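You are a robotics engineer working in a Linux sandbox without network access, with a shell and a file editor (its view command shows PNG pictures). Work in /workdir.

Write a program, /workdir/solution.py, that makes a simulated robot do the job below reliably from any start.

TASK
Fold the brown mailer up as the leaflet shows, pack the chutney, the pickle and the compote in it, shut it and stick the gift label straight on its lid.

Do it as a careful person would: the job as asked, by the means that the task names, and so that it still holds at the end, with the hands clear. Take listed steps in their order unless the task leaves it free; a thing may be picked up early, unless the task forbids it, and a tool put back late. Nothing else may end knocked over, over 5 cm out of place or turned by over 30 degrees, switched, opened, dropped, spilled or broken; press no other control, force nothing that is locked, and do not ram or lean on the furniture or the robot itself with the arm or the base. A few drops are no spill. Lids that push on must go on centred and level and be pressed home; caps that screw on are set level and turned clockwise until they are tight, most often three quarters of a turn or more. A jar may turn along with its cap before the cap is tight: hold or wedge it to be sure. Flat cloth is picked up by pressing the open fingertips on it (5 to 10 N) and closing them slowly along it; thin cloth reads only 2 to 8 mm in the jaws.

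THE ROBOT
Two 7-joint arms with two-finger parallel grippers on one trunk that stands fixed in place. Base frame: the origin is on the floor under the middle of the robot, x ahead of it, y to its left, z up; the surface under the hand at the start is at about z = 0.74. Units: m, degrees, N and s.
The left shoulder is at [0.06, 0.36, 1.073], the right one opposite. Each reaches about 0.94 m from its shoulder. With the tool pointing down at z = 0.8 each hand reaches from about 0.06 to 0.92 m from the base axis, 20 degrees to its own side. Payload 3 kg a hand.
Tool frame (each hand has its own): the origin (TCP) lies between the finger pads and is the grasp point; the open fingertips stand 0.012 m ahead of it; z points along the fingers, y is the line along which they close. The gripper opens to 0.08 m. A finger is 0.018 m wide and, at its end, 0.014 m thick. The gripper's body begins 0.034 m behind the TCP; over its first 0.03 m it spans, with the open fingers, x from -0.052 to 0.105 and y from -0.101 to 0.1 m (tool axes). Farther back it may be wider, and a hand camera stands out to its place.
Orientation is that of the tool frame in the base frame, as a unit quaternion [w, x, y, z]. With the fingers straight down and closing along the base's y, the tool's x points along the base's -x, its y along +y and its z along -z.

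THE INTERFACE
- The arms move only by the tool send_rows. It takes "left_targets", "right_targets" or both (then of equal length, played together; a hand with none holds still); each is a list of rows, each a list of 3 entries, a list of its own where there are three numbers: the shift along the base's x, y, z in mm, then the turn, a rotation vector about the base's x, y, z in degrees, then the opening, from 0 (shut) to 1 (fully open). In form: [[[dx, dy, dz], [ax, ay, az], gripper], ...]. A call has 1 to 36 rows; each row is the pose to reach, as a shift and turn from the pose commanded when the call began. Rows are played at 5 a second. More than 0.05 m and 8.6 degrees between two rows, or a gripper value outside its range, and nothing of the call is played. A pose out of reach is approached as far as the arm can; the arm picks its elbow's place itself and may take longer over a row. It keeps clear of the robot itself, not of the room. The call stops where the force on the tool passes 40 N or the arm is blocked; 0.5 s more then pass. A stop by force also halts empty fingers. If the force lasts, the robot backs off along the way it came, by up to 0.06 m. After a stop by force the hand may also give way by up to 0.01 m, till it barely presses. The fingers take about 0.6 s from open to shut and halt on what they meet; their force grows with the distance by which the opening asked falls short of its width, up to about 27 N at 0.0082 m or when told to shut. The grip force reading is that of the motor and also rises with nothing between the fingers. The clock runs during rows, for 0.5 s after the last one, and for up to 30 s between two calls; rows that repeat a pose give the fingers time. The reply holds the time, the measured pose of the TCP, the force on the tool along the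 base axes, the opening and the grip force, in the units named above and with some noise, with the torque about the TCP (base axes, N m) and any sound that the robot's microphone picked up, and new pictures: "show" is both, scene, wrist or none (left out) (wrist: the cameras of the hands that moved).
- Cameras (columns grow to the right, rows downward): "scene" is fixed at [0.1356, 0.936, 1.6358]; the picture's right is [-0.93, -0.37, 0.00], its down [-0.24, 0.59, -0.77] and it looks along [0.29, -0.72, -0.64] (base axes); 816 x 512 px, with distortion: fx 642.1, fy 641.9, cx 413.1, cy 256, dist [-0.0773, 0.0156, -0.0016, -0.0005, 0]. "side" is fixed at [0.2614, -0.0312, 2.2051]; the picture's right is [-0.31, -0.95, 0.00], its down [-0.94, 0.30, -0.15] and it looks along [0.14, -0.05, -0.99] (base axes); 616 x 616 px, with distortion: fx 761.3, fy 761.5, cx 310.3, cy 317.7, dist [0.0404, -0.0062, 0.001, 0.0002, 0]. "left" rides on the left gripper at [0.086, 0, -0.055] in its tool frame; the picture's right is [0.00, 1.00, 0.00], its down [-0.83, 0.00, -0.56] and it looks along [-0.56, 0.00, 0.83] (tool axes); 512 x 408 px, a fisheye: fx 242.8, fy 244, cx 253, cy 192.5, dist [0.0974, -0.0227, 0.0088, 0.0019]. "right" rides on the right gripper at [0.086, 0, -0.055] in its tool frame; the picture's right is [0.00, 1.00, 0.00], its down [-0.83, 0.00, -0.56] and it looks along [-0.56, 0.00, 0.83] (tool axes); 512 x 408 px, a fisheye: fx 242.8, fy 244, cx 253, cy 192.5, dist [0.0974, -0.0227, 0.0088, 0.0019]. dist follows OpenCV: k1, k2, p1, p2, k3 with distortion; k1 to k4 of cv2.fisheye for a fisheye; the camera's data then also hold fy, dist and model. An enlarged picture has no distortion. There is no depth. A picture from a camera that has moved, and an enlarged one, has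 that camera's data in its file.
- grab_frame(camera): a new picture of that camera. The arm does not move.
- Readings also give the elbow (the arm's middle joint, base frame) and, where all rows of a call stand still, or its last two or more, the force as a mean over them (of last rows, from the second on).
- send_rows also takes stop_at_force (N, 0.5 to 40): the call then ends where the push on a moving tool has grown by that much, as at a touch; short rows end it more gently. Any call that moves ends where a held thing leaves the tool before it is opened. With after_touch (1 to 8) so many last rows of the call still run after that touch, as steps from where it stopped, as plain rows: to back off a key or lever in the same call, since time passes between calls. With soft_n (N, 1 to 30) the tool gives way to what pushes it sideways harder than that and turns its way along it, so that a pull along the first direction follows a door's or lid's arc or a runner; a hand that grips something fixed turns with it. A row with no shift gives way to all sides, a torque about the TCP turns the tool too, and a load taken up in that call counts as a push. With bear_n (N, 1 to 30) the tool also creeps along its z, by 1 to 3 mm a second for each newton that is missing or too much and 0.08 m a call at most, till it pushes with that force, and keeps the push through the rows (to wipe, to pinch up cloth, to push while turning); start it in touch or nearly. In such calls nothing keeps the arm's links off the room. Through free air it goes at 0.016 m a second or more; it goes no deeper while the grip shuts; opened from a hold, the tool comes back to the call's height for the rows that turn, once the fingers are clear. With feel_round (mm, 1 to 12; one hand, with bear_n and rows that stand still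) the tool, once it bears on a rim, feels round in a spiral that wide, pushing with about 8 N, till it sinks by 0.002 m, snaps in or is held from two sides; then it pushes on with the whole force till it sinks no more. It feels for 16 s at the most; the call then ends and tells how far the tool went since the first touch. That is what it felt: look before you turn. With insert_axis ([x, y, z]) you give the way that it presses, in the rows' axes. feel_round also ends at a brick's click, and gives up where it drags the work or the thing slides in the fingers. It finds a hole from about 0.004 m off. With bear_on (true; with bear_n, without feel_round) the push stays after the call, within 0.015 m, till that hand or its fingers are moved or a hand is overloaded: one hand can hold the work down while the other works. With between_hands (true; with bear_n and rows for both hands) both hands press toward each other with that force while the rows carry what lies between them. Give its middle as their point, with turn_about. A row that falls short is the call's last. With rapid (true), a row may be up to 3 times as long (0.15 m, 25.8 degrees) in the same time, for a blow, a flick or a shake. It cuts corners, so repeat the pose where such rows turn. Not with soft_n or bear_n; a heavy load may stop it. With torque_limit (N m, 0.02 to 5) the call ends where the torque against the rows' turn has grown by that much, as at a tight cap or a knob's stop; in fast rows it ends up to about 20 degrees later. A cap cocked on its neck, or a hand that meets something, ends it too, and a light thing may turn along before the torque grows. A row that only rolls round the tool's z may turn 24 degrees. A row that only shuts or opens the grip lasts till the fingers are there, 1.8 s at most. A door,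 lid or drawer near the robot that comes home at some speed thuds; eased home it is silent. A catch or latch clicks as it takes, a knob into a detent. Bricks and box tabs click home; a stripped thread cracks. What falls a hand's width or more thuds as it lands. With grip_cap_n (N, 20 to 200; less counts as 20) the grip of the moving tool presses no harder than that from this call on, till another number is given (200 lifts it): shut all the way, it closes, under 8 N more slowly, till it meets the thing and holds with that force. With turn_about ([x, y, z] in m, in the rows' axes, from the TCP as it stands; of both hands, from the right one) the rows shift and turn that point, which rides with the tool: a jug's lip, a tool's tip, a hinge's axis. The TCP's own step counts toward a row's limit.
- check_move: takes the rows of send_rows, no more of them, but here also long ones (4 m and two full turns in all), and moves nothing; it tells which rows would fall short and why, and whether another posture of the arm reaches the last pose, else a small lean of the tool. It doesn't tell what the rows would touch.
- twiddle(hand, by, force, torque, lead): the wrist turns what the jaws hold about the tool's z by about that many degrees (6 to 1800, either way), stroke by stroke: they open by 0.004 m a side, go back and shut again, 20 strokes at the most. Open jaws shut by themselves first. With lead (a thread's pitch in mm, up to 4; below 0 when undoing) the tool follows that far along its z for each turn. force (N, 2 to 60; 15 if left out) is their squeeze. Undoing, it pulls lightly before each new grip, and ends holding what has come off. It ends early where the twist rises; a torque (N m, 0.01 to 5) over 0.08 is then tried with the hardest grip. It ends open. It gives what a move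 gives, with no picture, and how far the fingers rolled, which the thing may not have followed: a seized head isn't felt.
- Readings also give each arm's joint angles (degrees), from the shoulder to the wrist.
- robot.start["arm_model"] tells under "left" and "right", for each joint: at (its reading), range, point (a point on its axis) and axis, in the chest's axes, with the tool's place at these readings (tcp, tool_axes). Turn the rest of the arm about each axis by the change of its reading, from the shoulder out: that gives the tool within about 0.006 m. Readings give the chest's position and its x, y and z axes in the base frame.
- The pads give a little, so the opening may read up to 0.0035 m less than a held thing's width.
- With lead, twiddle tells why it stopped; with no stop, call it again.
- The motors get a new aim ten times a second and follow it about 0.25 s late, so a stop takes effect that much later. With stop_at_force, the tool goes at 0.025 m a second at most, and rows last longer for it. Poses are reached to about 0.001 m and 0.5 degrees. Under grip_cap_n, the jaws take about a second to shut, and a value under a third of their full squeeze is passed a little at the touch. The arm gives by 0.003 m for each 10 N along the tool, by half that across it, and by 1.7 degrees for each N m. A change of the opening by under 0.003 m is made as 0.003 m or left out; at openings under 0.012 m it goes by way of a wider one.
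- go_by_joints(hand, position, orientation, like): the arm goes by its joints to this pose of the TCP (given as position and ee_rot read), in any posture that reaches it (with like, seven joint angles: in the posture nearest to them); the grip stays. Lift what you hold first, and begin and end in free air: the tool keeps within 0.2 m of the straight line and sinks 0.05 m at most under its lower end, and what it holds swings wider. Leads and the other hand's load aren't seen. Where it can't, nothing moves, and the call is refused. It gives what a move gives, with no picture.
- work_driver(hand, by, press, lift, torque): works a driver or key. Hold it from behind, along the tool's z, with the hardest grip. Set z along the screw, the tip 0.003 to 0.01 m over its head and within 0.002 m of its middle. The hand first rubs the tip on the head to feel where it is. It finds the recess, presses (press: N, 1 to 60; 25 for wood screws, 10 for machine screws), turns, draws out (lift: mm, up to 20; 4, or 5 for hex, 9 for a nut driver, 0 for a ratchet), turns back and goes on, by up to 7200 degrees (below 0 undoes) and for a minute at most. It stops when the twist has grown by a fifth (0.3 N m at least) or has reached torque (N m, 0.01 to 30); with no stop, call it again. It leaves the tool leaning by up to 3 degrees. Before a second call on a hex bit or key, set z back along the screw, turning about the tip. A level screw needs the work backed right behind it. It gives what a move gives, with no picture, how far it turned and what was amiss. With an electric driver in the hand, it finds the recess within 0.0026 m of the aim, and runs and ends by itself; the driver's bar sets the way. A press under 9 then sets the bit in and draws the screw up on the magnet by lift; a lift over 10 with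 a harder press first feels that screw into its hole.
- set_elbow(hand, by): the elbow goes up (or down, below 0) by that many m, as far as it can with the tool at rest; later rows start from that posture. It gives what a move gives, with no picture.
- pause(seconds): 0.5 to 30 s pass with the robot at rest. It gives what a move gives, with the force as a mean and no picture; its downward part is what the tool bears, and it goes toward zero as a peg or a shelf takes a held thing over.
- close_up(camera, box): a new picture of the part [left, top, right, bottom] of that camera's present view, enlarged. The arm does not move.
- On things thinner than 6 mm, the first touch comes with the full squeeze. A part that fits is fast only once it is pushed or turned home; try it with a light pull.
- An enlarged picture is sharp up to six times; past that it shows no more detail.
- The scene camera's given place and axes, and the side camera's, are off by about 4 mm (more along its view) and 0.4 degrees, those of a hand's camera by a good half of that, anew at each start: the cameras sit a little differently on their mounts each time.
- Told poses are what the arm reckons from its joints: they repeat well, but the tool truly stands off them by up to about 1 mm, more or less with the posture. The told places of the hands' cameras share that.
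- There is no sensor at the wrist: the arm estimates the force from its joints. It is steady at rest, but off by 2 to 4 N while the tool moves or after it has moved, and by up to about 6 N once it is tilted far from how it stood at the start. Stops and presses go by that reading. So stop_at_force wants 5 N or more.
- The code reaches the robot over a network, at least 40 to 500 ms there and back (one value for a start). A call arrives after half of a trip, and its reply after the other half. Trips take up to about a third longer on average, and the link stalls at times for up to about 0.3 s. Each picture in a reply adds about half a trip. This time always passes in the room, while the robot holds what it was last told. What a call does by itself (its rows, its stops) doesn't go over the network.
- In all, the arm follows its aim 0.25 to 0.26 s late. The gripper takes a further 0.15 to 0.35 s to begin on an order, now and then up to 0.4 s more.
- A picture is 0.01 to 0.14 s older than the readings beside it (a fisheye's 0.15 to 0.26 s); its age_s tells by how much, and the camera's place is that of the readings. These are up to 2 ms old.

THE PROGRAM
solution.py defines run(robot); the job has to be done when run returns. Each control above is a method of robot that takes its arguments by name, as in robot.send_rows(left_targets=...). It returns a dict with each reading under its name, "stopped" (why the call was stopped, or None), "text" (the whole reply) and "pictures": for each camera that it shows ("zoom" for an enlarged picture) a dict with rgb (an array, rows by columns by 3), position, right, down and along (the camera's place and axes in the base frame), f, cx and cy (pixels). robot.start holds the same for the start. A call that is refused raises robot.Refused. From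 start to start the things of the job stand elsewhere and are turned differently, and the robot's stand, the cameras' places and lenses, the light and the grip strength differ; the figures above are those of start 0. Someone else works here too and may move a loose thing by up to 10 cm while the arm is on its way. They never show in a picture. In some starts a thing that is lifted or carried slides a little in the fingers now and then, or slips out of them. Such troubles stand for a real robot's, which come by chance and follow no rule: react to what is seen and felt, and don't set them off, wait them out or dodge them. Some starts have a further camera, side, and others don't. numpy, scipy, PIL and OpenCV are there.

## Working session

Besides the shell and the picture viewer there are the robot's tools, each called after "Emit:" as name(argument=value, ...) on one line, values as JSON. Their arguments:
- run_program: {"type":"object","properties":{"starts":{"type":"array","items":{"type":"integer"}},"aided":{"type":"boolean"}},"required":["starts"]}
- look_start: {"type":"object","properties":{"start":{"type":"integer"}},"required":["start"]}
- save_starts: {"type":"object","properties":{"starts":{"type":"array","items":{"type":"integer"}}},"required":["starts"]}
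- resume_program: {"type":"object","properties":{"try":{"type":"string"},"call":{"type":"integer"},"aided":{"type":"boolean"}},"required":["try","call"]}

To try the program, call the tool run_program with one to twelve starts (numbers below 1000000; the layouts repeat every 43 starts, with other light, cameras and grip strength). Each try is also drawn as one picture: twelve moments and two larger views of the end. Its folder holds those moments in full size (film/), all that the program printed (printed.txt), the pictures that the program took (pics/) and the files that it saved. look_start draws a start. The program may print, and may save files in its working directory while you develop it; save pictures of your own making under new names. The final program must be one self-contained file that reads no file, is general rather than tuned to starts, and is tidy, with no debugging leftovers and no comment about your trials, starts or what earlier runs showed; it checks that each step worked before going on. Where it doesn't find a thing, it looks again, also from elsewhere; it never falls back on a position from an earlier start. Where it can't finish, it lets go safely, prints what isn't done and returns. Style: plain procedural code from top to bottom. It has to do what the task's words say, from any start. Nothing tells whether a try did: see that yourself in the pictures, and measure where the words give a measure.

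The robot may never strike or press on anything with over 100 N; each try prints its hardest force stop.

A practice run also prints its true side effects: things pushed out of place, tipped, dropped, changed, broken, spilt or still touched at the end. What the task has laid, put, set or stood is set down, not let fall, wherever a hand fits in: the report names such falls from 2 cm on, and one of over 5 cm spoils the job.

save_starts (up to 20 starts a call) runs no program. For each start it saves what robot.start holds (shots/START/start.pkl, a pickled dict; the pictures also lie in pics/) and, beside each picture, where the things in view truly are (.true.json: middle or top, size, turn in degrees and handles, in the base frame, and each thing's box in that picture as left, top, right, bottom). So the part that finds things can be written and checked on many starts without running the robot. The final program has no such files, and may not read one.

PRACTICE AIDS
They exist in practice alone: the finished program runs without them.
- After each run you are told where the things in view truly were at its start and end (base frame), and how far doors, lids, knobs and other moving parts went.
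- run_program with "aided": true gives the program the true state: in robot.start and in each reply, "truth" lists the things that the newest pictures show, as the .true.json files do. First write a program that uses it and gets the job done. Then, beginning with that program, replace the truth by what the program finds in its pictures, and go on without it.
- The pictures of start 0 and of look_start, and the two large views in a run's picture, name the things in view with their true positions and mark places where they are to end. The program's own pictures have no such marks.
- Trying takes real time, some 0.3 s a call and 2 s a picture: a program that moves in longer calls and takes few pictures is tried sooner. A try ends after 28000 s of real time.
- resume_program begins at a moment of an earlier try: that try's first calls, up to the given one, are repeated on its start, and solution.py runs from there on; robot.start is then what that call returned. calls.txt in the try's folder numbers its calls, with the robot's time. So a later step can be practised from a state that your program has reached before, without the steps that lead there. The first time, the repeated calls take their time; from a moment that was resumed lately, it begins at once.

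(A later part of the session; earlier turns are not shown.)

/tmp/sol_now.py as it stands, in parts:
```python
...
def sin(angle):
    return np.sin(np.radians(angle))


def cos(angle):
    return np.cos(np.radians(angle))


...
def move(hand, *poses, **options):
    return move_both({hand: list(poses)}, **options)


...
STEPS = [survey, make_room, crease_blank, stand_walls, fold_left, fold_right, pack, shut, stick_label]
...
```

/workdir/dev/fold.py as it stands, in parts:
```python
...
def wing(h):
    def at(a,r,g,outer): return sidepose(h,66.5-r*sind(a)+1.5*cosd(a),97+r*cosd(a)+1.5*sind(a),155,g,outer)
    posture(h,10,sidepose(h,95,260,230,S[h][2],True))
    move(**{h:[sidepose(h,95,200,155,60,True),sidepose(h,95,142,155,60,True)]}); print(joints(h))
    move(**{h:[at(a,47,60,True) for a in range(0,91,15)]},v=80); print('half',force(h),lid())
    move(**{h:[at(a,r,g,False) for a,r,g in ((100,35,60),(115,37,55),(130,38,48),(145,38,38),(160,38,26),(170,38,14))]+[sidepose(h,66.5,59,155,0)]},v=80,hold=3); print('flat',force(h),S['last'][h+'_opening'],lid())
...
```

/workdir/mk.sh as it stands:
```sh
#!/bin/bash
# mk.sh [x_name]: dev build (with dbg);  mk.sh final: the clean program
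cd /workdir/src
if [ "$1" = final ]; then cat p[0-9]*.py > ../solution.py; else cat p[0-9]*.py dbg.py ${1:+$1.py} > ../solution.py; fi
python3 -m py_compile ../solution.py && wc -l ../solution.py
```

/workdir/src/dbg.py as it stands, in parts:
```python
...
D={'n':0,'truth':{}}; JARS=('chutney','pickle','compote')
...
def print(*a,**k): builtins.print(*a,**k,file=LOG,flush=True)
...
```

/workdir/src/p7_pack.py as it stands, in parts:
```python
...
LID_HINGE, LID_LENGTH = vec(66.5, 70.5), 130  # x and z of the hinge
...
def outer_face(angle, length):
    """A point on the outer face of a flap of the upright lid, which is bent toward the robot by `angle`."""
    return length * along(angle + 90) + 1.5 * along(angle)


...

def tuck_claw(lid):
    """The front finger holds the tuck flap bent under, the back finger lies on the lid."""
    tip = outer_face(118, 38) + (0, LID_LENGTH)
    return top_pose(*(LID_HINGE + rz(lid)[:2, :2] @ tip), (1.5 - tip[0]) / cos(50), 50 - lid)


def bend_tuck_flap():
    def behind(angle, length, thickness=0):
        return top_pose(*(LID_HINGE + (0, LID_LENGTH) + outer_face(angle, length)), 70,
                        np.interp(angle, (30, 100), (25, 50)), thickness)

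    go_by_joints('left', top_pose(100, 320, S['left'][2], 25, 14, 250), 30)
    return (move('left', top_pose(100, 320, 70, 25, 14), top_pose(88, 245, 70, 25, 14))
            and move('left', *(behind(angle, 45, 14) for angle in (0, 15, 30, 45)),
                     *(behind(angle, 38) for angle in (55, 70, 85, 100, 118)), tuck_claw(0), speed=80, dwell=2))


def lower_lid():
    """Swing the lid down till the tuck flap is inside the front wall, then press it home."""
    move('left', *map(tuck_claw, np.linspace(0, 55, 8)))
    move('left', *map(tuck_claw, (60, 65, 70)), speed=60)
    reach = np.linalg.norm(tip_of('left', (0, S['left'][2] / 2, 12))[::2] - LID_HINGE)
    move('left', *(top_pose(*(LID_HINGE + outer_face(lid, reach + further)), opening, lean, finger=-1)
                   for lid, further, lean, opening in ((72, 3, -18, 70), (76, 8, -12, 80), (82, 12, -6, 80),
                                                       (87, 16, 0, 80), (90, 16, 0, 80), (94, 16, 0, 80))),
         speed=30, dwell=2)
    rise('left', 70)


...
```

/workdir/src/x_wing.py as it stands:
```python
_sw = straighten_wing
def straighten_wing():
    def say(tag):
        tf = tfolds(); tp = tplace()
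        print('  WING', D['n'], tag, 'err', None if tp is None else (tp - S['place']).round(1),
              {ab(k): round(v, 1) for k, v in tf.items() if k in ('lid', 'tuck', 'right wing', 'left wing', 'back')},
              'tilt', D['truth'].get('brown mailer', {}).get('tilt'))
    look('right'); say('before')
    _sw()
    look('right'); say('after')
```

Emit:
run_program(starts=[453,449,395,397], aided=true)

```text
start 453: the program ran to its end; ended at 861 s after 547 calls; force stops 0; side effects: none; picture: runs/134_start453/film.png
truly, at the start (base frame, m): brown mailer middle [0.462, -0.092, 0.741], turned -101.0 degrees; chutney middle [0.485, 0.23, 0.762], turned -102.0 degrees; brown mailer inside top [0.466, -0.092, 0.743], turned -101.0 degrees; pickle middle [0.677, 0.186, 0.762], turned 172.0 degrees; compote middle [0.386, 0.281, 0.762], turned -58.0 degrees; gift label middle [0.693, -0.358, 0.815], turned -122.0 degrees; brown mailer back wall middle [0.561, -0.11, 0.741], turned to -0.0 degrees (shut 90.0, open 0.0); brown mailer right back ear middle [0.534, -0.243, 0.741], turned to 0.0 degrees (shut 90.0, open 0.0); brown mailer right outer wall middle [0.435, -0.232, 0.741], turned to 0.0 degrees (shut 90.0, open 0.0); brown mailer lid middle [0.659, -0.129, 0.741], turned to -0.0 degrees (shut 90.0, open 0.0); brown mailer left inner wall middle [0.502, 0.123, 0.741], turned to 0.0 degrees (shut 90.0, open 0.0); brown mailer right lid wing middle [0.637, -0.25, 0.741], turned to 0.0 degrees (shut 90.0, open 0.0); brown mailer right wall top middle [0.428, -0.269, 0.741], turned to 0.0 degrees (shut 90.0, open 0.0); brown mailer left wall top middle [0.495, 0.086, 0.741], turned to 0.0 degrees (shut 90.0, open 0.0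); brown mailer left back ear middle [0.585, 0.022, 0.741], turned to 0.0 degrees (shut 90.0, open 0.0); brown mailer right inner wall middle [0.421, -0.306, 0.741], turned to 0.0 degrees (shut 90.0, open 0.0)
truly, at the end (base frame, m): gift label middle [0.473, 0.011, 0.81], turned -85.0 degrees; brown mailer lid middle [0.47, 0.031, 0.808], turned to 91.5 degrees (shut 90.0, open 0.0); brown mailer left wall top middle [0.461, 0.136, 0.811], turned to 86.2 degrees (shut 90.0, open 0.0); brown mailer back wall middle [0.535, 0.036, 0.776], turned to 90.6 degrees (shut 90.0, open 0.0); brown mailer right wall top middle [0.477, -0.074, 0.811], turned to 87.6 degrees (shut 90.0, open 0.0); brown mailer left lid wing middle [0.463, 0.126, 0.782], turned to 93.4 degrees (shut 90.0, open 0.0); brown mailer right lid wing middle [0.477, -0.061, 0.783], turned to 100.6 degrees (shut 90.0, open 0.0); brown mailer tuck flap middle [0.406, 0.026, 0.775], turned to 88.1 degrees (shut 90.0, open 0.0); brown mailer front wall middle [0.402, 0.025, 0.776], turned to 89.4 degrees (shut 90.0, open 0.0); brown mailer left inner wall middle [0.461, 0.132, 0.777], turned to 93.2 degrees (shut 90.0, open 0.0); brown mailer right inner wall middle [0.477, -0.07, 0.777], turned to 91.8 degrees (shut 90.0, open 0.0); brown mailer left outer wall middle [0.461, 0.139, 0.776], turned to 89.6 degrees (shut 90.0, open 0.0); brown mailer right outer wall middle [0.478, -0.078, 0.776], turned to 89.6 degrees (shut 90.0, open 0.0); brown mailer left front ear middle [0.424, 0.133, 0.775], turned to 89.6 degrees (shut 90.0, open 0.0); brown mailer right front ear middle [0.441, -0.077, 0.775], turned to 89.6 degrees (shut 90.0, open 0.0); label feeder middle [0.715, -0.372, 0.777], turned -122.0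 degrees
truly, parts that move: brown mailer back wall turns from 90 (shut) to 0 (open) degrees: -0 at the start, -0 to 91.9 on the way, 90.6 at the end; brown mailer right back ear turns from 90 (shut) to 0 (open) degrees: 0 at the start, 0 to 172 on the way, 89.6 at the end; brown mailer right outer wall turns from 90 (shut) to 0 (open) degrees: 0 at the start, 0 to 90.4 on the way, 89.6 at the end; brown mailer lid turns from 90 (shut) to 0 (open) degrees: -0 at the start, -1.8 to 91.5 on the way, 91.5 at the end; brown mailer left inner wall turns from 90 (shut) to 0 (open) degrees: 0 at the start, 0 to 140.5 on the way, 93.2 at the end; brown mailer right lid wing turns from 90 (shut) to 0 (open) degrees: 0 at the start, -18.1 to 172 on the way, 100.6 at the end; brown mailer right wall top turns from 90 (shut) to 0 (open) degrees: 0 at the start, -0.2 to 89 on the way, 87.6 at the end; brown mailer left wall top turns from 90 (shut) to 0 (open) degrees: 0 at the start, -0.4 to 89.1 on the way, 86.2 at the end
DONE

start 449: the program ran to its end; ended at 935 s after 538 calls; force stops 0; side effects: none; picture: runs/134_start449/film.png
truly, at the start (base frame, m): brown mailer middle [0.48, 0.063, 0.741], turned -88.0 degrees; chutney middle [0.431, 0.378, 0.762], turned -180.0 degrees; brown mailer inside top [0.484, 0.063, 0.743], turned -88.0 degrees; pickle middle [0.79, 0.25, 0.762], turned -25.0 degrees; compote middle [0.635, 0.305, 0.762], turned 60.0 degrees; gift label middle [0.763, -0.293, 0.815], turned -78.0 degrees; brown mailer left inner wall middle [0.472, 0.281, 0.741], turned to 0.0 degrees (shut 90.0, open 0.0); brown mailer left wall top middle [0.473, 0.243, 0.741], turned to 0.0 degrees (shut 90.0, open 0.0); brown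 mailer left front ear middle [0.375, 0.194, 0.741], turned to -0.0 degrees (shut 90.0, open 0.0); brown mailer left outer wall middle [0.475, 0.205, 0.741], turned to 0.0 degrees (shut 90.0, open 0.0); brown mailer right back ear middle [0.585, -0.069, 0.741], turned to 0.0 degrees (shut 90.0, open 0.0); brown mailer right lid wing middle [0.686, -0.053, 0.741], turned to 0.0 degrees (shut 90.0, open 0.0); label feeder middle [0.788, -0.287, 0.777], turned -78.0 degrees; brown mailer right inner wall middle [0.488, -0.155, 0.741], turned to 0.0 degrees (shut 90.0, open 0.0); brown mailer right wall top middle [0.487, -0.118, 0.741], turned to 0.0 degrees (shut 90.0, open 0.0); brown mailer right outer wall middle [0.485, -0.08, 0.741], turned to 0.0 degrees (shut 90.0, open 0.0)
truly, at the end (base frame, m): gift label middle [0.452, 0.005, 0.81], turned -92.0 degrees; brown mailer lid middle [0.452, 0.025, 0.808], turned to 91.5 degrees (shut 90.0, open 0.0); brown mailer back wall middle [0.517, 0.023, 0.776], turned to 90.6 degrees (shut 90.0, open 0.0); brown mailer left wall top middle [0.453, 0.13, 0.811], turned to 87.1 degrees (shut 90.0, open 0.0); brown mailer right wall top middle [0.448, -0.08, 0.811], turned to 86.4 degrees (shut 90.0, open 0.0); brown mailer left lid wing middle [0.454, 0.12, 0.782], turned to 93.8 degrees (shut 90.0, open 0.0); brown mailer right lid wing middle [0.449, -0.073, 0.782], turned to 89.2 degrees (shut 90.0, open 0.0); brown mailer tuck flap middle [0.387, 0.026, 0.775], turned to 88.1 degrees (shut 90.0, open 0.0); brown mailer front wall middle [0.384, 0.026, 0.776], turned to 89.4 degrees (shut 90.0, open 0.0); brown mailer left inner wall middle [0.453, 0.126, 0.777], turned to 92.3 degrees (shut 90.0, open 0.0); brown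 mailer right inner wall middle [0.448, -0.077, 0.777], turned to 93.0 degrees (shut 90.0, open 0.0); brown mailer left outer wall middle [0.453, 0.133, 0.776], turned to 89.6 degrees (shut 90.0, open 0.0); brown mailer right outer wall middle [0.448, -0.084, 0.776], turned to 89.6 degrees (shut 90.0, open 0.0); brown mailer left front ear middle [0.417, 0.131, 0.775], turned to 89.6 degrees (shut 90.0, open 0.0); brown mailer right front ear middle [0.411, -0.079, 0.775], turned to 89.6 degrees (shut 90.0, open 0.0)
truly, parts that move: brown mailer left inner wall turns from 90 (shut) to 0 (open) degrees: 0 at the start, 0 to 140.4 on the way, 92.3 at the end; brown mailer left wall top turns from 90 (shut) to 0 (open) degrees: 0 at the start, -0.3 to 89.3 on the way, 87.1 at the end; brown mailer left front ear turns from 90 (shut) to 0 (open) degrees: -0 at the start, -0 to 172 on the way, 89.6 at the end; brown mailer left outer wall turns from 90 (shut) to 0 (open) degrees: 0 at the start, 0 to 90.4 on the way, 89.6 at the end; brown mailer right back ear turns from 90 (shut) to 0 (open) degrees: 0 at the start, 0 to 172 on the way, 89.6 at the end; brown mailer right lid wing turns from 90 (shut) to 0 (open) degrees: 0 at the start, -8.2 to 172 on the way, 89.2 at the end; brown mailer right inner wall turns from 90 (shut) to 0 (open) degrees: 0 at the start, 0 to 139.6 on the way, 93 at the end; brown mailer right wall top turns from 90 (shut) to 0 (open) degrees: 0 at the start, -0.3 to 89 on the way, 86.4 at the end
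DONE

start 395: the program ran to its end; ended at 841 s after 535 calls; force stops 0; side effects: none; picture: runs/134_start395/film.png
truly, at the start (base frame, m): brown mailer middle [0.527, -0.015, 0.741], turned -96.0 degrees; chutney middle [0.416, 0.233, 0.762], turned -170.0 degrees; brown mailer inside top [0.531, -0.016, 0.743], turned -96.0 degrees; pickle middle [0.799, 0.279, 0.762], turned 112.0 degrees; compote middle [0.631, 0.278, 0.762], turned 39.0 degrees; gift label middle [0.663, -0.291, 0.815], turned -122.0 degrees; brown mailer right back ear middle [0.611, -0.16, 0.741], turned to 0.0 degrees (shut 90.0, open 0.0); label feeder middle [0.685, -0.305, 0.777], turned -122.0 degrees; brown mailer right wall top middle [0.507, -0.195, 0.741], turned to 0.0 degrees (shut 90.0, open 0.0); brown mailer right outer wall middle [0.511, -0.157, 0.741], turned to 0.0 degrees (shut 90.0, open 0.0); brown mailer right inner wall middle [0.503, -0.232, 0.741], turned to 0.0 degrees (shut 90.0, open 0.0); brown mailer right lid wing middle [0.714, -0.16, 0.741], turned to 0.0 degrees (shut 90.0, open 0.0); brown mailer back wall middle [0.628, -0.026, 0.741], turned to -0.0 degrees (shut 90.0, open 0.0); brown mailer right front ear middle [0.413, -0.138, 0.741], turned to -0.0 degrees (shut 90.0, open 0.0); brown mailer left inner wall middle [0.552, 0.202, 0.741], turned to 0.0 degrees (shut 90.0, open 0.0); brown mailer lid middle [0.726, -0.037, 0.741], turned to -0.0 degrees (shut 90.0, open 0.0)
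truly, at the end (base frame, m): gift label middle [0.463, 0.003, 0.81], turned -86.0 degrees; brown mailer lid middle [0.464, 0.023, 0.808], turned to 91.5 degrees (shut 90.0, open 0.0); brown mailer back wall middle [0.529, 0.028, 0.776], turned to 90.6 degrees (shut 90.0, open 0.0); brown mailer right wall top middle [0.472, -0.082, 0.811], turned to 87.8 degrees (shut 90.0, open 0.0); brown mailer left wall top middle [0.455, 0.128, 0.811], turned to 87.6 degrees (shut 90.0, open 0.0); brown mailer left lid wing middle [0.457, 0.119, 0.782], turned to 91.9 degrees (shut 90.0, open 0.0); brown mailer right lid wing middle [0.472, -0.074, 0.782], turned to 89.2 degrees (shut 90.0, open 0.0); brown mailer tuck flap middle [0.4, 0.018, 0.775], turned to 88.1 degrees (shut 90.0, open 0.0); brown mailer front wall middle [0.397, 0.018, 0.776], turned to 89.4 degrees (shut 90.0, open 0.0); brown mailer right inner wall middle [0.471, -0.078, 0.777], turned to 91.6 degrees (shut 90.0, open 0.0); brown mailer left inner wall middle [0.456, 0.124, 0.777], turned to 91.8 degrees (shut 90.0, open 0.0); brown mailer right outer wall middle [0.472, -0.085, 0.776], turned to 89.6 degrees (shut 90.0, open 0.0); brown mailer left outer wall middle [0.455, 0.131, 0.776], turned to 89.6 degrees (shut 90.0, open 0.0); brown mailer right front ear middle [0.435, -0.084, 0.775], turned to 89.6 degrees (shut 90.0, open 0.0); brown mailer left front ear middle [0.419, 0.125, 0.775], turned to 89.6 degrees (shut 90.0, open 0.0); label feeder middle [0.685, -0.305, 0.777], turned -122.0 degrees
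truly, parts that move: brown mailer right back ear turns from 90 (shut) to 0 (open) degrees: 0 at the start, 0 to 172 on the way, 89.6 at the end; brown mailer right wall top turns from 90 (shut) to 0 (open) degrees: 0 at the start, -0.4 to 89 on the way, 87.8 at the end; brown mailer right outer wall turns from 90 (shut) to 0 (open) degrees: 0 at the start, 0 to 90.4 on the way, 89.6 at the end; brown mailer right inner wall turns from 90 (shut) to 0 (open) degrees: 0 at the start, 0 to 139.6 on the way, 91.6 at the end; brown mailer right lid wing turns from 90 (shut) to 0 (open) degrees: 0 at the start, -8.7 to 172 on the way, 89.2 at the end; brown mailer back wall turns from 90 (shut) to 0 (open) degrees: -0 at the start, -0 to 91.5 on the way, 90.6 at the end; brown mailer right front ear turns from 90 (shut) to 0 (open) degrees: -0 at the start, -0 to 172 on the way, 89.6 at the end; brown mailer left inner wall turns from 90 (shut) to 0 (open) degrees: 0 at the start, 0 to 140.6 on the way, 91.8 at the end
DONE

start 397: the program ran to its end; ended at 885 s after 532 calls; force stops 1, the hardest at 40 N; side effects: none; picture: runs/134_start397/film.png
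truly, at the start (base frame, m): brown mailer middle [0.464, 0.03, 0.741], turned -100.0 degrees; chutney middle [0.591, 0.376, 0.762], turned -135.0 degrees; brown mailer inside top [0.468, 0.03, 0.743], turned -100.0 degrees; pickle middle [0.458, 0.348, 0.762], turned -4.0 degrees; compote middle [0.377, 0.419, 0.762], turned 78.0 degrees; gift label middle [0.6, -0.333, 0.815], turned -80.0 degrees; brown mailer right outer wall middle [0.44, -0.111, 0.741], turned to 0.0 degrees (shut 90.0, open 0.0); brown mailer right back ear middle [0.539, -0.12, 0.741], turned to 0.0 degrees (shut 90.0, open 0.0); brown mailer right wall top middle [0.433, -0.148, 0.741], turned to 0.0 degrees (shut 90.0, open 0.0); brown mailer back wall middle [0.564, 0.013, 0.741], turned to -0.0 degrees (shut 90.0, open 0.0); brown mailer left inner wall middle [0.501, 0.245, 0.741], turned to 0.0 degrees (shut 90.0, open 0.0); brown mailer right inner wall middle [0.427, -0.185, 0.741], turned to 0.0 degrees (shut 90.0, open 0.0); brown mailer right front ear middle [0.343, -0.086, 0.741], turned to -0.0 degrees (shut 90.0, open 0.0); brown mailer front wall middle [0.365, 0.047, 0.741], turned to 0.0 degrees (shut 90.0, open 0.0); brown mailer left wall top middle [0.495, 0.208, 0.741], turned to 0.0 degrees (shut 90.0, open 0.0); brown mailer right lid wing middle [0.642, -0.125, 0.741], turned to 0.0 degrees (shut 90.0, open 0.0)
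truly, at the end (base frame, m): gift label middle [0.455, 0.015, 0.81], turned -90.0 degrees; brown mailer lid middle [0.455, 0.035, 0.808], turned to 91.5 degrees (shut 90.0, open 0.0); brown mailer back wall middle [0.52, 0.036, 0.776], turned to 90.6 degrees (shut 90.0, open 0.0); brown mailer left wall top middle [0.452, 0.14, 0.811], turned to 88.3 degrees (shut 90.0, open 0.0); brown mailer right wall top middle [0.456, -0.07, 0.811], turned to 85.4 degrees (shut 90.0, open 0.0); brown mailer left lid wing middle [0.453, 0.13, 0.782], turned to 93.5 degrees (shut 90.0, open 0.0); brown mailer right lid wing middle [0.456, -0.062, 0.782], turned to 89.2 degrees (shut 90.0, open 0.0); brown mailer tuck flap middle [0.39, 0.034, 0.775], turned to 88.1 degrees (shut 90.0, open 0.0); brown mailer front wall middle [0.387, 0.034, 0.776], turned to 89.4 degrees (shut 90.0, open 0.0); brown mailer left inner wall middle [0.452, 0.136, 0.777], turned to 91.1 degrees (shut 90.0, open 0.0); brown mailer right inner wall middle [0.456, -0.066, 0.777], turned to 94.0 degrees (shut 90.0, open 0.0); brown mailer left outer wall middle [0.452, 0.144, 0.776], turned to 89.6 degrees (shut 90.0, open 0.0); brown mailer right outer wall middle [0.456, -0.073, 0.776], turned to 89.6 degrees (shut 90.0, open 0.0); brown mailer left front ear middle [0.415, 0.139, 0.775], turned to 89.6 degrees (shut 90.0, open 0.0); brown mailer right front ear middle [0.419, -0.071, 0.775], turned to 89.6 degrees (shut 90.0, open 0.0); label feeder middle [0.625, -0.328, 0.777], turned -80.0 degrees
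truly, parts that move: brown mailer right outer wall turns from 90 (shut) to 0 (open) degrees: 0 at the start, 0 to 90.4 on the way, 89.6 at the end; brown mailer right back ear turns from 90 (shut) to 0 (open) degrees: 0 at the start, 0 to 172 on the way, 89.6 at the end; brown mailer right wall top turns from 90 (shut) to 0 (open) degrees: 0 at the start, -0.3 to 88.6 on the way, 85.4 at the end; brown mailer back wall turns from 90 (shut) to 0 (open) degrees: -0 at the start, -0 to 92 on the way, 90.6 at the end; brown mailer left inner wall turns from 90 (shut) to 0 (open) degrees: 0 at the start, 0 to 140 on the way, 91.1 at the end; brown mailer right inner wall turns from 90 (shut) to 0 (open) degrees: 0 at the start, 0 to 140.4 on the way, 94 at the end; brown mailer right front ear turns from 90 (shut) to 0 (open) degrees: -0 at the start, -0 to 172 on the way, 89.6 at the end; brown mailer front wall turns from 90 (shut) to 0 (open) degrees: 0 at the start, 0 to 90.5 on the way, 89.4 at the end
DONE
```

```bash
cd /workdir; for s in 453 449 395 397; do echo "== $s"; grep -E "WING|STAGE [78]|hold_tuck|clamp_wing|release_wing|bend_tuck|straighten|lower_lid" runs/134_start$s/log.txt | cut -c1-190; done
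```

```text
== 453
== STAGE 7 shut after call 430
[438 675s] hold_tuck_flap True | [1.  0.6 0.5] B=88/90 lr=90/86 li=90/93 rw=0/-9 | F [ 2. -1.  8.] [-1. -1.  1.] sw [-13, 7]
[443 688s] clamp_wing right True | [0.1 0.2 0.3] B=88 rw=0/172 | F [ 2.  1. 10.] [-3. -7.  1.] sw [-13, 20]
[451 708s] clamp_wing left True | [-1.1 -2.6  0.2] B=88 lr=90/86 li=90/93 lw=0/172 rw=0/172 | F [-1.  5.  4.] [-1. -3. 11.] sw [22, 20]
[453 713s] release_wing left  | [-1.6 -2.7  0.9] B=88/90 lr=90/86 lw=0/94 rw=0/172 | F [-2. -1.  5.] [-1. -3. 12.] sw [15, 20]
[461 730s] bend_tuck_flap True | [-2.  -3.8  1. ] B=88/90 T=0/116 lr=90/86 lw=0/94 rw=0/172 | F [ 3. -4.  3.] [-2. -2. 12.] sw [44, 20]
[463 733s] release_wing right  | [-1.4 -4.3  0.6] B=88/90 T=0/116 lr=90/86 lw=0/94 rw=0/121 | F [ 0. -1.  4.] [ 1.  0. -1.] sw [44, 14]
  WING 465 before err [ 1.4  4.3 -0.6] {'B': 90.4, 'L': 0.1, 'T': 116.5, 'lw': 93.6, 'rw': 120.7} tilt 0
[469 742s] straighten_wing  | [-2.6 -1.7 -1.7] B=88/91 T=0/115 lr=90/86 lw=0/94 rw=0/101 | F [1. 2. 8.] [-2. -2. -1.] sw [44, 9]
  WING 471 after err [2.6 1.7 1.7] {'B': 90.6, 'L': 0.4, 'T': 114.6, 'lw': 93.6, 'rw': 100.6} tilt 0
[475 751s] lower_lid  | [ 5.7 -0.5  0.1] B=88 L=0/91 T=0/89 lr=90/86 lw=0/94 rw=0/101 | F [ 2. -2. -0.] [-1. -2. -2.] sw [17, 9]
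== STAGE 8 stick_label after call 478
== 449
== STAGE 7 shut after call 425
[433 744s] hold_tuck_flap True | [1.  0.2 0.1] lr=90/87 rr=90/87 rw=0/-4 | F [-2.  2. 10.] [-1.  5.  1.] sw [-9, 13]
[438 757s] clamp_wing right True | [0.5 0.1 0. ] rr=90/87 ri=90/93 rw=0/172 | F [1. 2. 9.] [-4. -7.  0.] sw [-9, 17]
[446 776s] clamp_wing left True | [-1.7 -2.8  0.1] lr=90/87 lw=0/172 rr=90/86 ri=90/93 rw=0/172 | F [-1.  4. -1.] [-2. -3. 11.] sw [22, 17]
[448 780s] release_wing left  | [-2.4 -3.6  0.9] lr=90/87 lw=0/94 rr=90/86 ri=90/93 rw=0/172 | F [-0. -3. -0.] [-1. -2. 11.] sw [16, 17]
[454 794s] bend_tuck_flap True | [-2.5 -3.8  0.5] T=0/114 lr=90/87 lw=0/94 rr=90/86 ri=90/93 rw=0/172 | F [ 6. -2.  1.] [-3. -1. 12.] sw [41, 17]
[456 798s] release_wing right  | [-2.1 -3.9  0.9] T=0/115 lr=90/87 lw=0/94 rr=90/86 rw=0/105 | F [2. 0. 4.] [ 2. -1. -1.] sw [41, 11]
  WING 458 before err [ 1.6  3.9 -0.7] {'B': 90.4, 'L': 0.3, 'T': 114.6, 'lw': 93.9, 'rw': 105.3} tilt 0
[462 808s] straighten_wing  | [-2.  -2.8 -0.9] T=0/116 lr=90/87 lw=0/94 rr=90/86 ri=90/93 rw=0/84 | F [ 1. -1.  4.] [-1. -0.  0.] sw [41, 5]
  WING 464 after err [2.  2.8 0.9] {'B': 90.5, 'L': 0.5, 'T': 115.7, 'lw': 93.9, 'rw': 83.9} tilt 0
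[468 818s] lower_lid  | [14.6 -1.1  1.4] L=0/91 T=0/89 lr=90/87 lw=0/94 rr=90/86 ri=90/93 rw=0/89 | F [ 1. -1.  0.] [ 1.  0. -0.] sw [14, 5]
== STAGE 8 stick_label after call 471
== 395
== STAGE 7 shut after call 422
[430 656s] hold_tuck_flap True | [ 0.9 -0.4  0.3] rw=0/-4 | F [1. 1. 9.] [-2. -0.  1.] sw [-13, 8]
[435 670s] clamp_wing right True | [ 0.4 -0.8  0. ] rw=0/172 | F [4. 1. 7.] [-4. -7. -5.] sw [-13, 20]
[443 690s] clamp_wing left True | [-1.8 -3.7  1. ] lw=0/172 rw=0/172 | F [3. 9. 1.] [-5. -6.  8.] sw [19, 20]
[445 693s] release_wing left  | [-1.7 -3.7  0.7] lw=0/92 rw=0/172 | F [ 0.  0. -1.] [-3. -6.  8.] sw [13, 20]
[451 709s] bend_tuck_flap True | [-2.1 -4.6  0.4] T=0/114 lw=0/92 rw=0/172 | F [4. 0. 2.] [-4. -4.  5.] sw [45, 20]
[453 713s] release_wing right  | [-2.1 -4.6  0.4] T=0/114 lw=0/92 rw=0/104 | F [2. 3. 3.] [-2. -3. -5.] sw [45, 15]
  WING 455 before err [ 2.1  4.6 -0.4] {'B': 90.2, 'L': 0.4, 'T': 114.1, 'lw': 92.1, 'rw': 103.5} tilt 0
[459 722s] straighten_wing  | [-2.7 -3.7 -1.1] T=0/115 lw=0/92 rw=0/84 | F [2. 3. 3.] [-2. -4. -6.] sw [45, 9]
  WING 461 after err [2.7 3.7 1.1] {'B': 90.6, 'L': 0.6, 'T': 115.0, 'lw': 92.0, 'rw': 83.9} tilt 0
[465 731s] lower_lid  | [14.1 -1.3  0.5] L=0/91 T=0/89 lw=0/92 rw=0/89 | F [ 2.  1. -2.] [-2. -4. -5.] sw [18, 9]
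== STAGE 8 stick_label after call 468
== 397
== STAGE 7 shut after call 417
[425 698s] hold_tuck_flap True | [1.  1.4 0. ] rr=90/86 rw=0/-3 | F [-1.  0.  7.] [-2. -1.  1.] sw [-8, 12]
[430 713s] clamp_wing right True | [ 0.4  1.3 -0.1] rr=90/86 ri=90/94 rw=0/172 | F [0. 0. 6.] [-6. -6. -1.] sw [-8, 17]
[438 732s] clamp_wing left True | [-1.2 -1.6  0. ] lw=0/172 rr=90/85 ri=90/94 rw=0/172 | F [-2.  7. -1.] [-5. -3. 13.] sw [16, 17]
[440 736s] release_wing left  | [-1.5 -1.8  0.2] lw=0/94 rr=90/85 ri=90/94 rw=0/172 | F [-1. -1. -0.] [-4. -4. 14.] sw [11, 17]
[446 750s] bend_tuck_flap True | [-2.5 -2.3 -0.2] T=0/112 lw=0/94 rr=90/85 ri=90/94 rw=0/172 | F [-0. -1.  0.] [-5. -0.  8.] sw [40, 17]
[448 754s] release_wing right  | [-2.5 -2.3 -0.2] T=0/112 lw=0/94 rr=90/85 ri=90/94 rw=0/104 | F [-2.  0.  2.] [-4. -0.  0.] sw [40, 12]
  WING 450 before err [2.5 2.3 0.2] {'B': 90.3, 'L': 0.8, 'T': 112.6, 'lw': 93.6, 'rw': 103.5} tilt 0
[454 764s] straighten_wing  | [-2.5 -1.6 -0.9] T=0/114 lw=0/94 rr=90/85 ri=90/94 rw=0/84 | F [-4.  0.  2.] [-3.  1. -0.] sw [40, 5]
  WING 456 after err [2.5 1.6 0.9] {'B': 90.5, 'L': 0.7, 'T': 113.5, 'lw': 93.6, 'rw': 83.9} tilt 0
[461 774s] lower_lid  | [14.  -0.7 -0.9] L=0/91 T=0/89 lw=0/94 rr=90/85 rw=0/89 | F [ 0. -2. -1.] [-4.  0. -2.] sw [13, 5]
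== STAGE 8 stick_label after call 464
```

```bash
cd /workdir && python3 - <<'E'
p='src/p7_pack.py'; s=open(p).read()
def sub(a,b):
    global s
    assert s.count(a)==1,a
    s=s.replace(a,b)
sub('''def tuck_claw(lid):
    """The front finger holds the tuck flap bent under, the back finger lies on the lid."""
    tip = outer_face(118, 38) + (0, LID_LENGTH)''','''def tuck_claw(lid, tuck=118):
    """The front finger holds the tuck flap bent under, the back finger lies on the lid."""
    tip = outer_face(tuck, 38) + (0, LID_LENGTH)''')
sub('''def bend_tuck_flap():
    def behind''','''def bend_tuck_flap():
    """Bend the tuck flap under, but not yet so far that it traps the right wing."""
    def behind''')
sub('''(55, 70, 85, 100, 118)), tuck_claw(0), speed=80, dwell=2))''','''(55, 70, 85, 100, 109)), tuck_claw(0, 109), speed=80, dwell=2))''')
sub('''    move('left', *map(tuck_claw, np.linspace(0, 55, 8)))
''','''    move('left', tuck_claw(0), speed=20, dwell=2)
    move('left', *map(tuck_claw, np.linspace(0, 55, 8)[1:]))
''')
open(p,'w').write(s)
E
cat >> src/x_wing.py <<'E'
_ll = lower_lid
def lower_lid():
    D['verbose'] = True
    _ll()
    D['verbose'] = False
STEPS[:] = STEPS[:8]
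E
./mk.sh x_wing; python3 -c "
import numpy as np
for t in (109,118):
    a=np.radians(t); tip=38*np.array([np.cos(a+np.pi/2),np.sin(a+np.pi/2)])+1.5*np.array([np.cos(a),np.sin(a)]); print(t,tip,(1.5-tip[0])/np.cos(np.radians(50)))"
```

```text
1776 ../solution.py
109 [-36.4180581  -10.95331201] 58.99002646138564
118 [-34.25621587 -16.515498  ] 55.626796991707515
```

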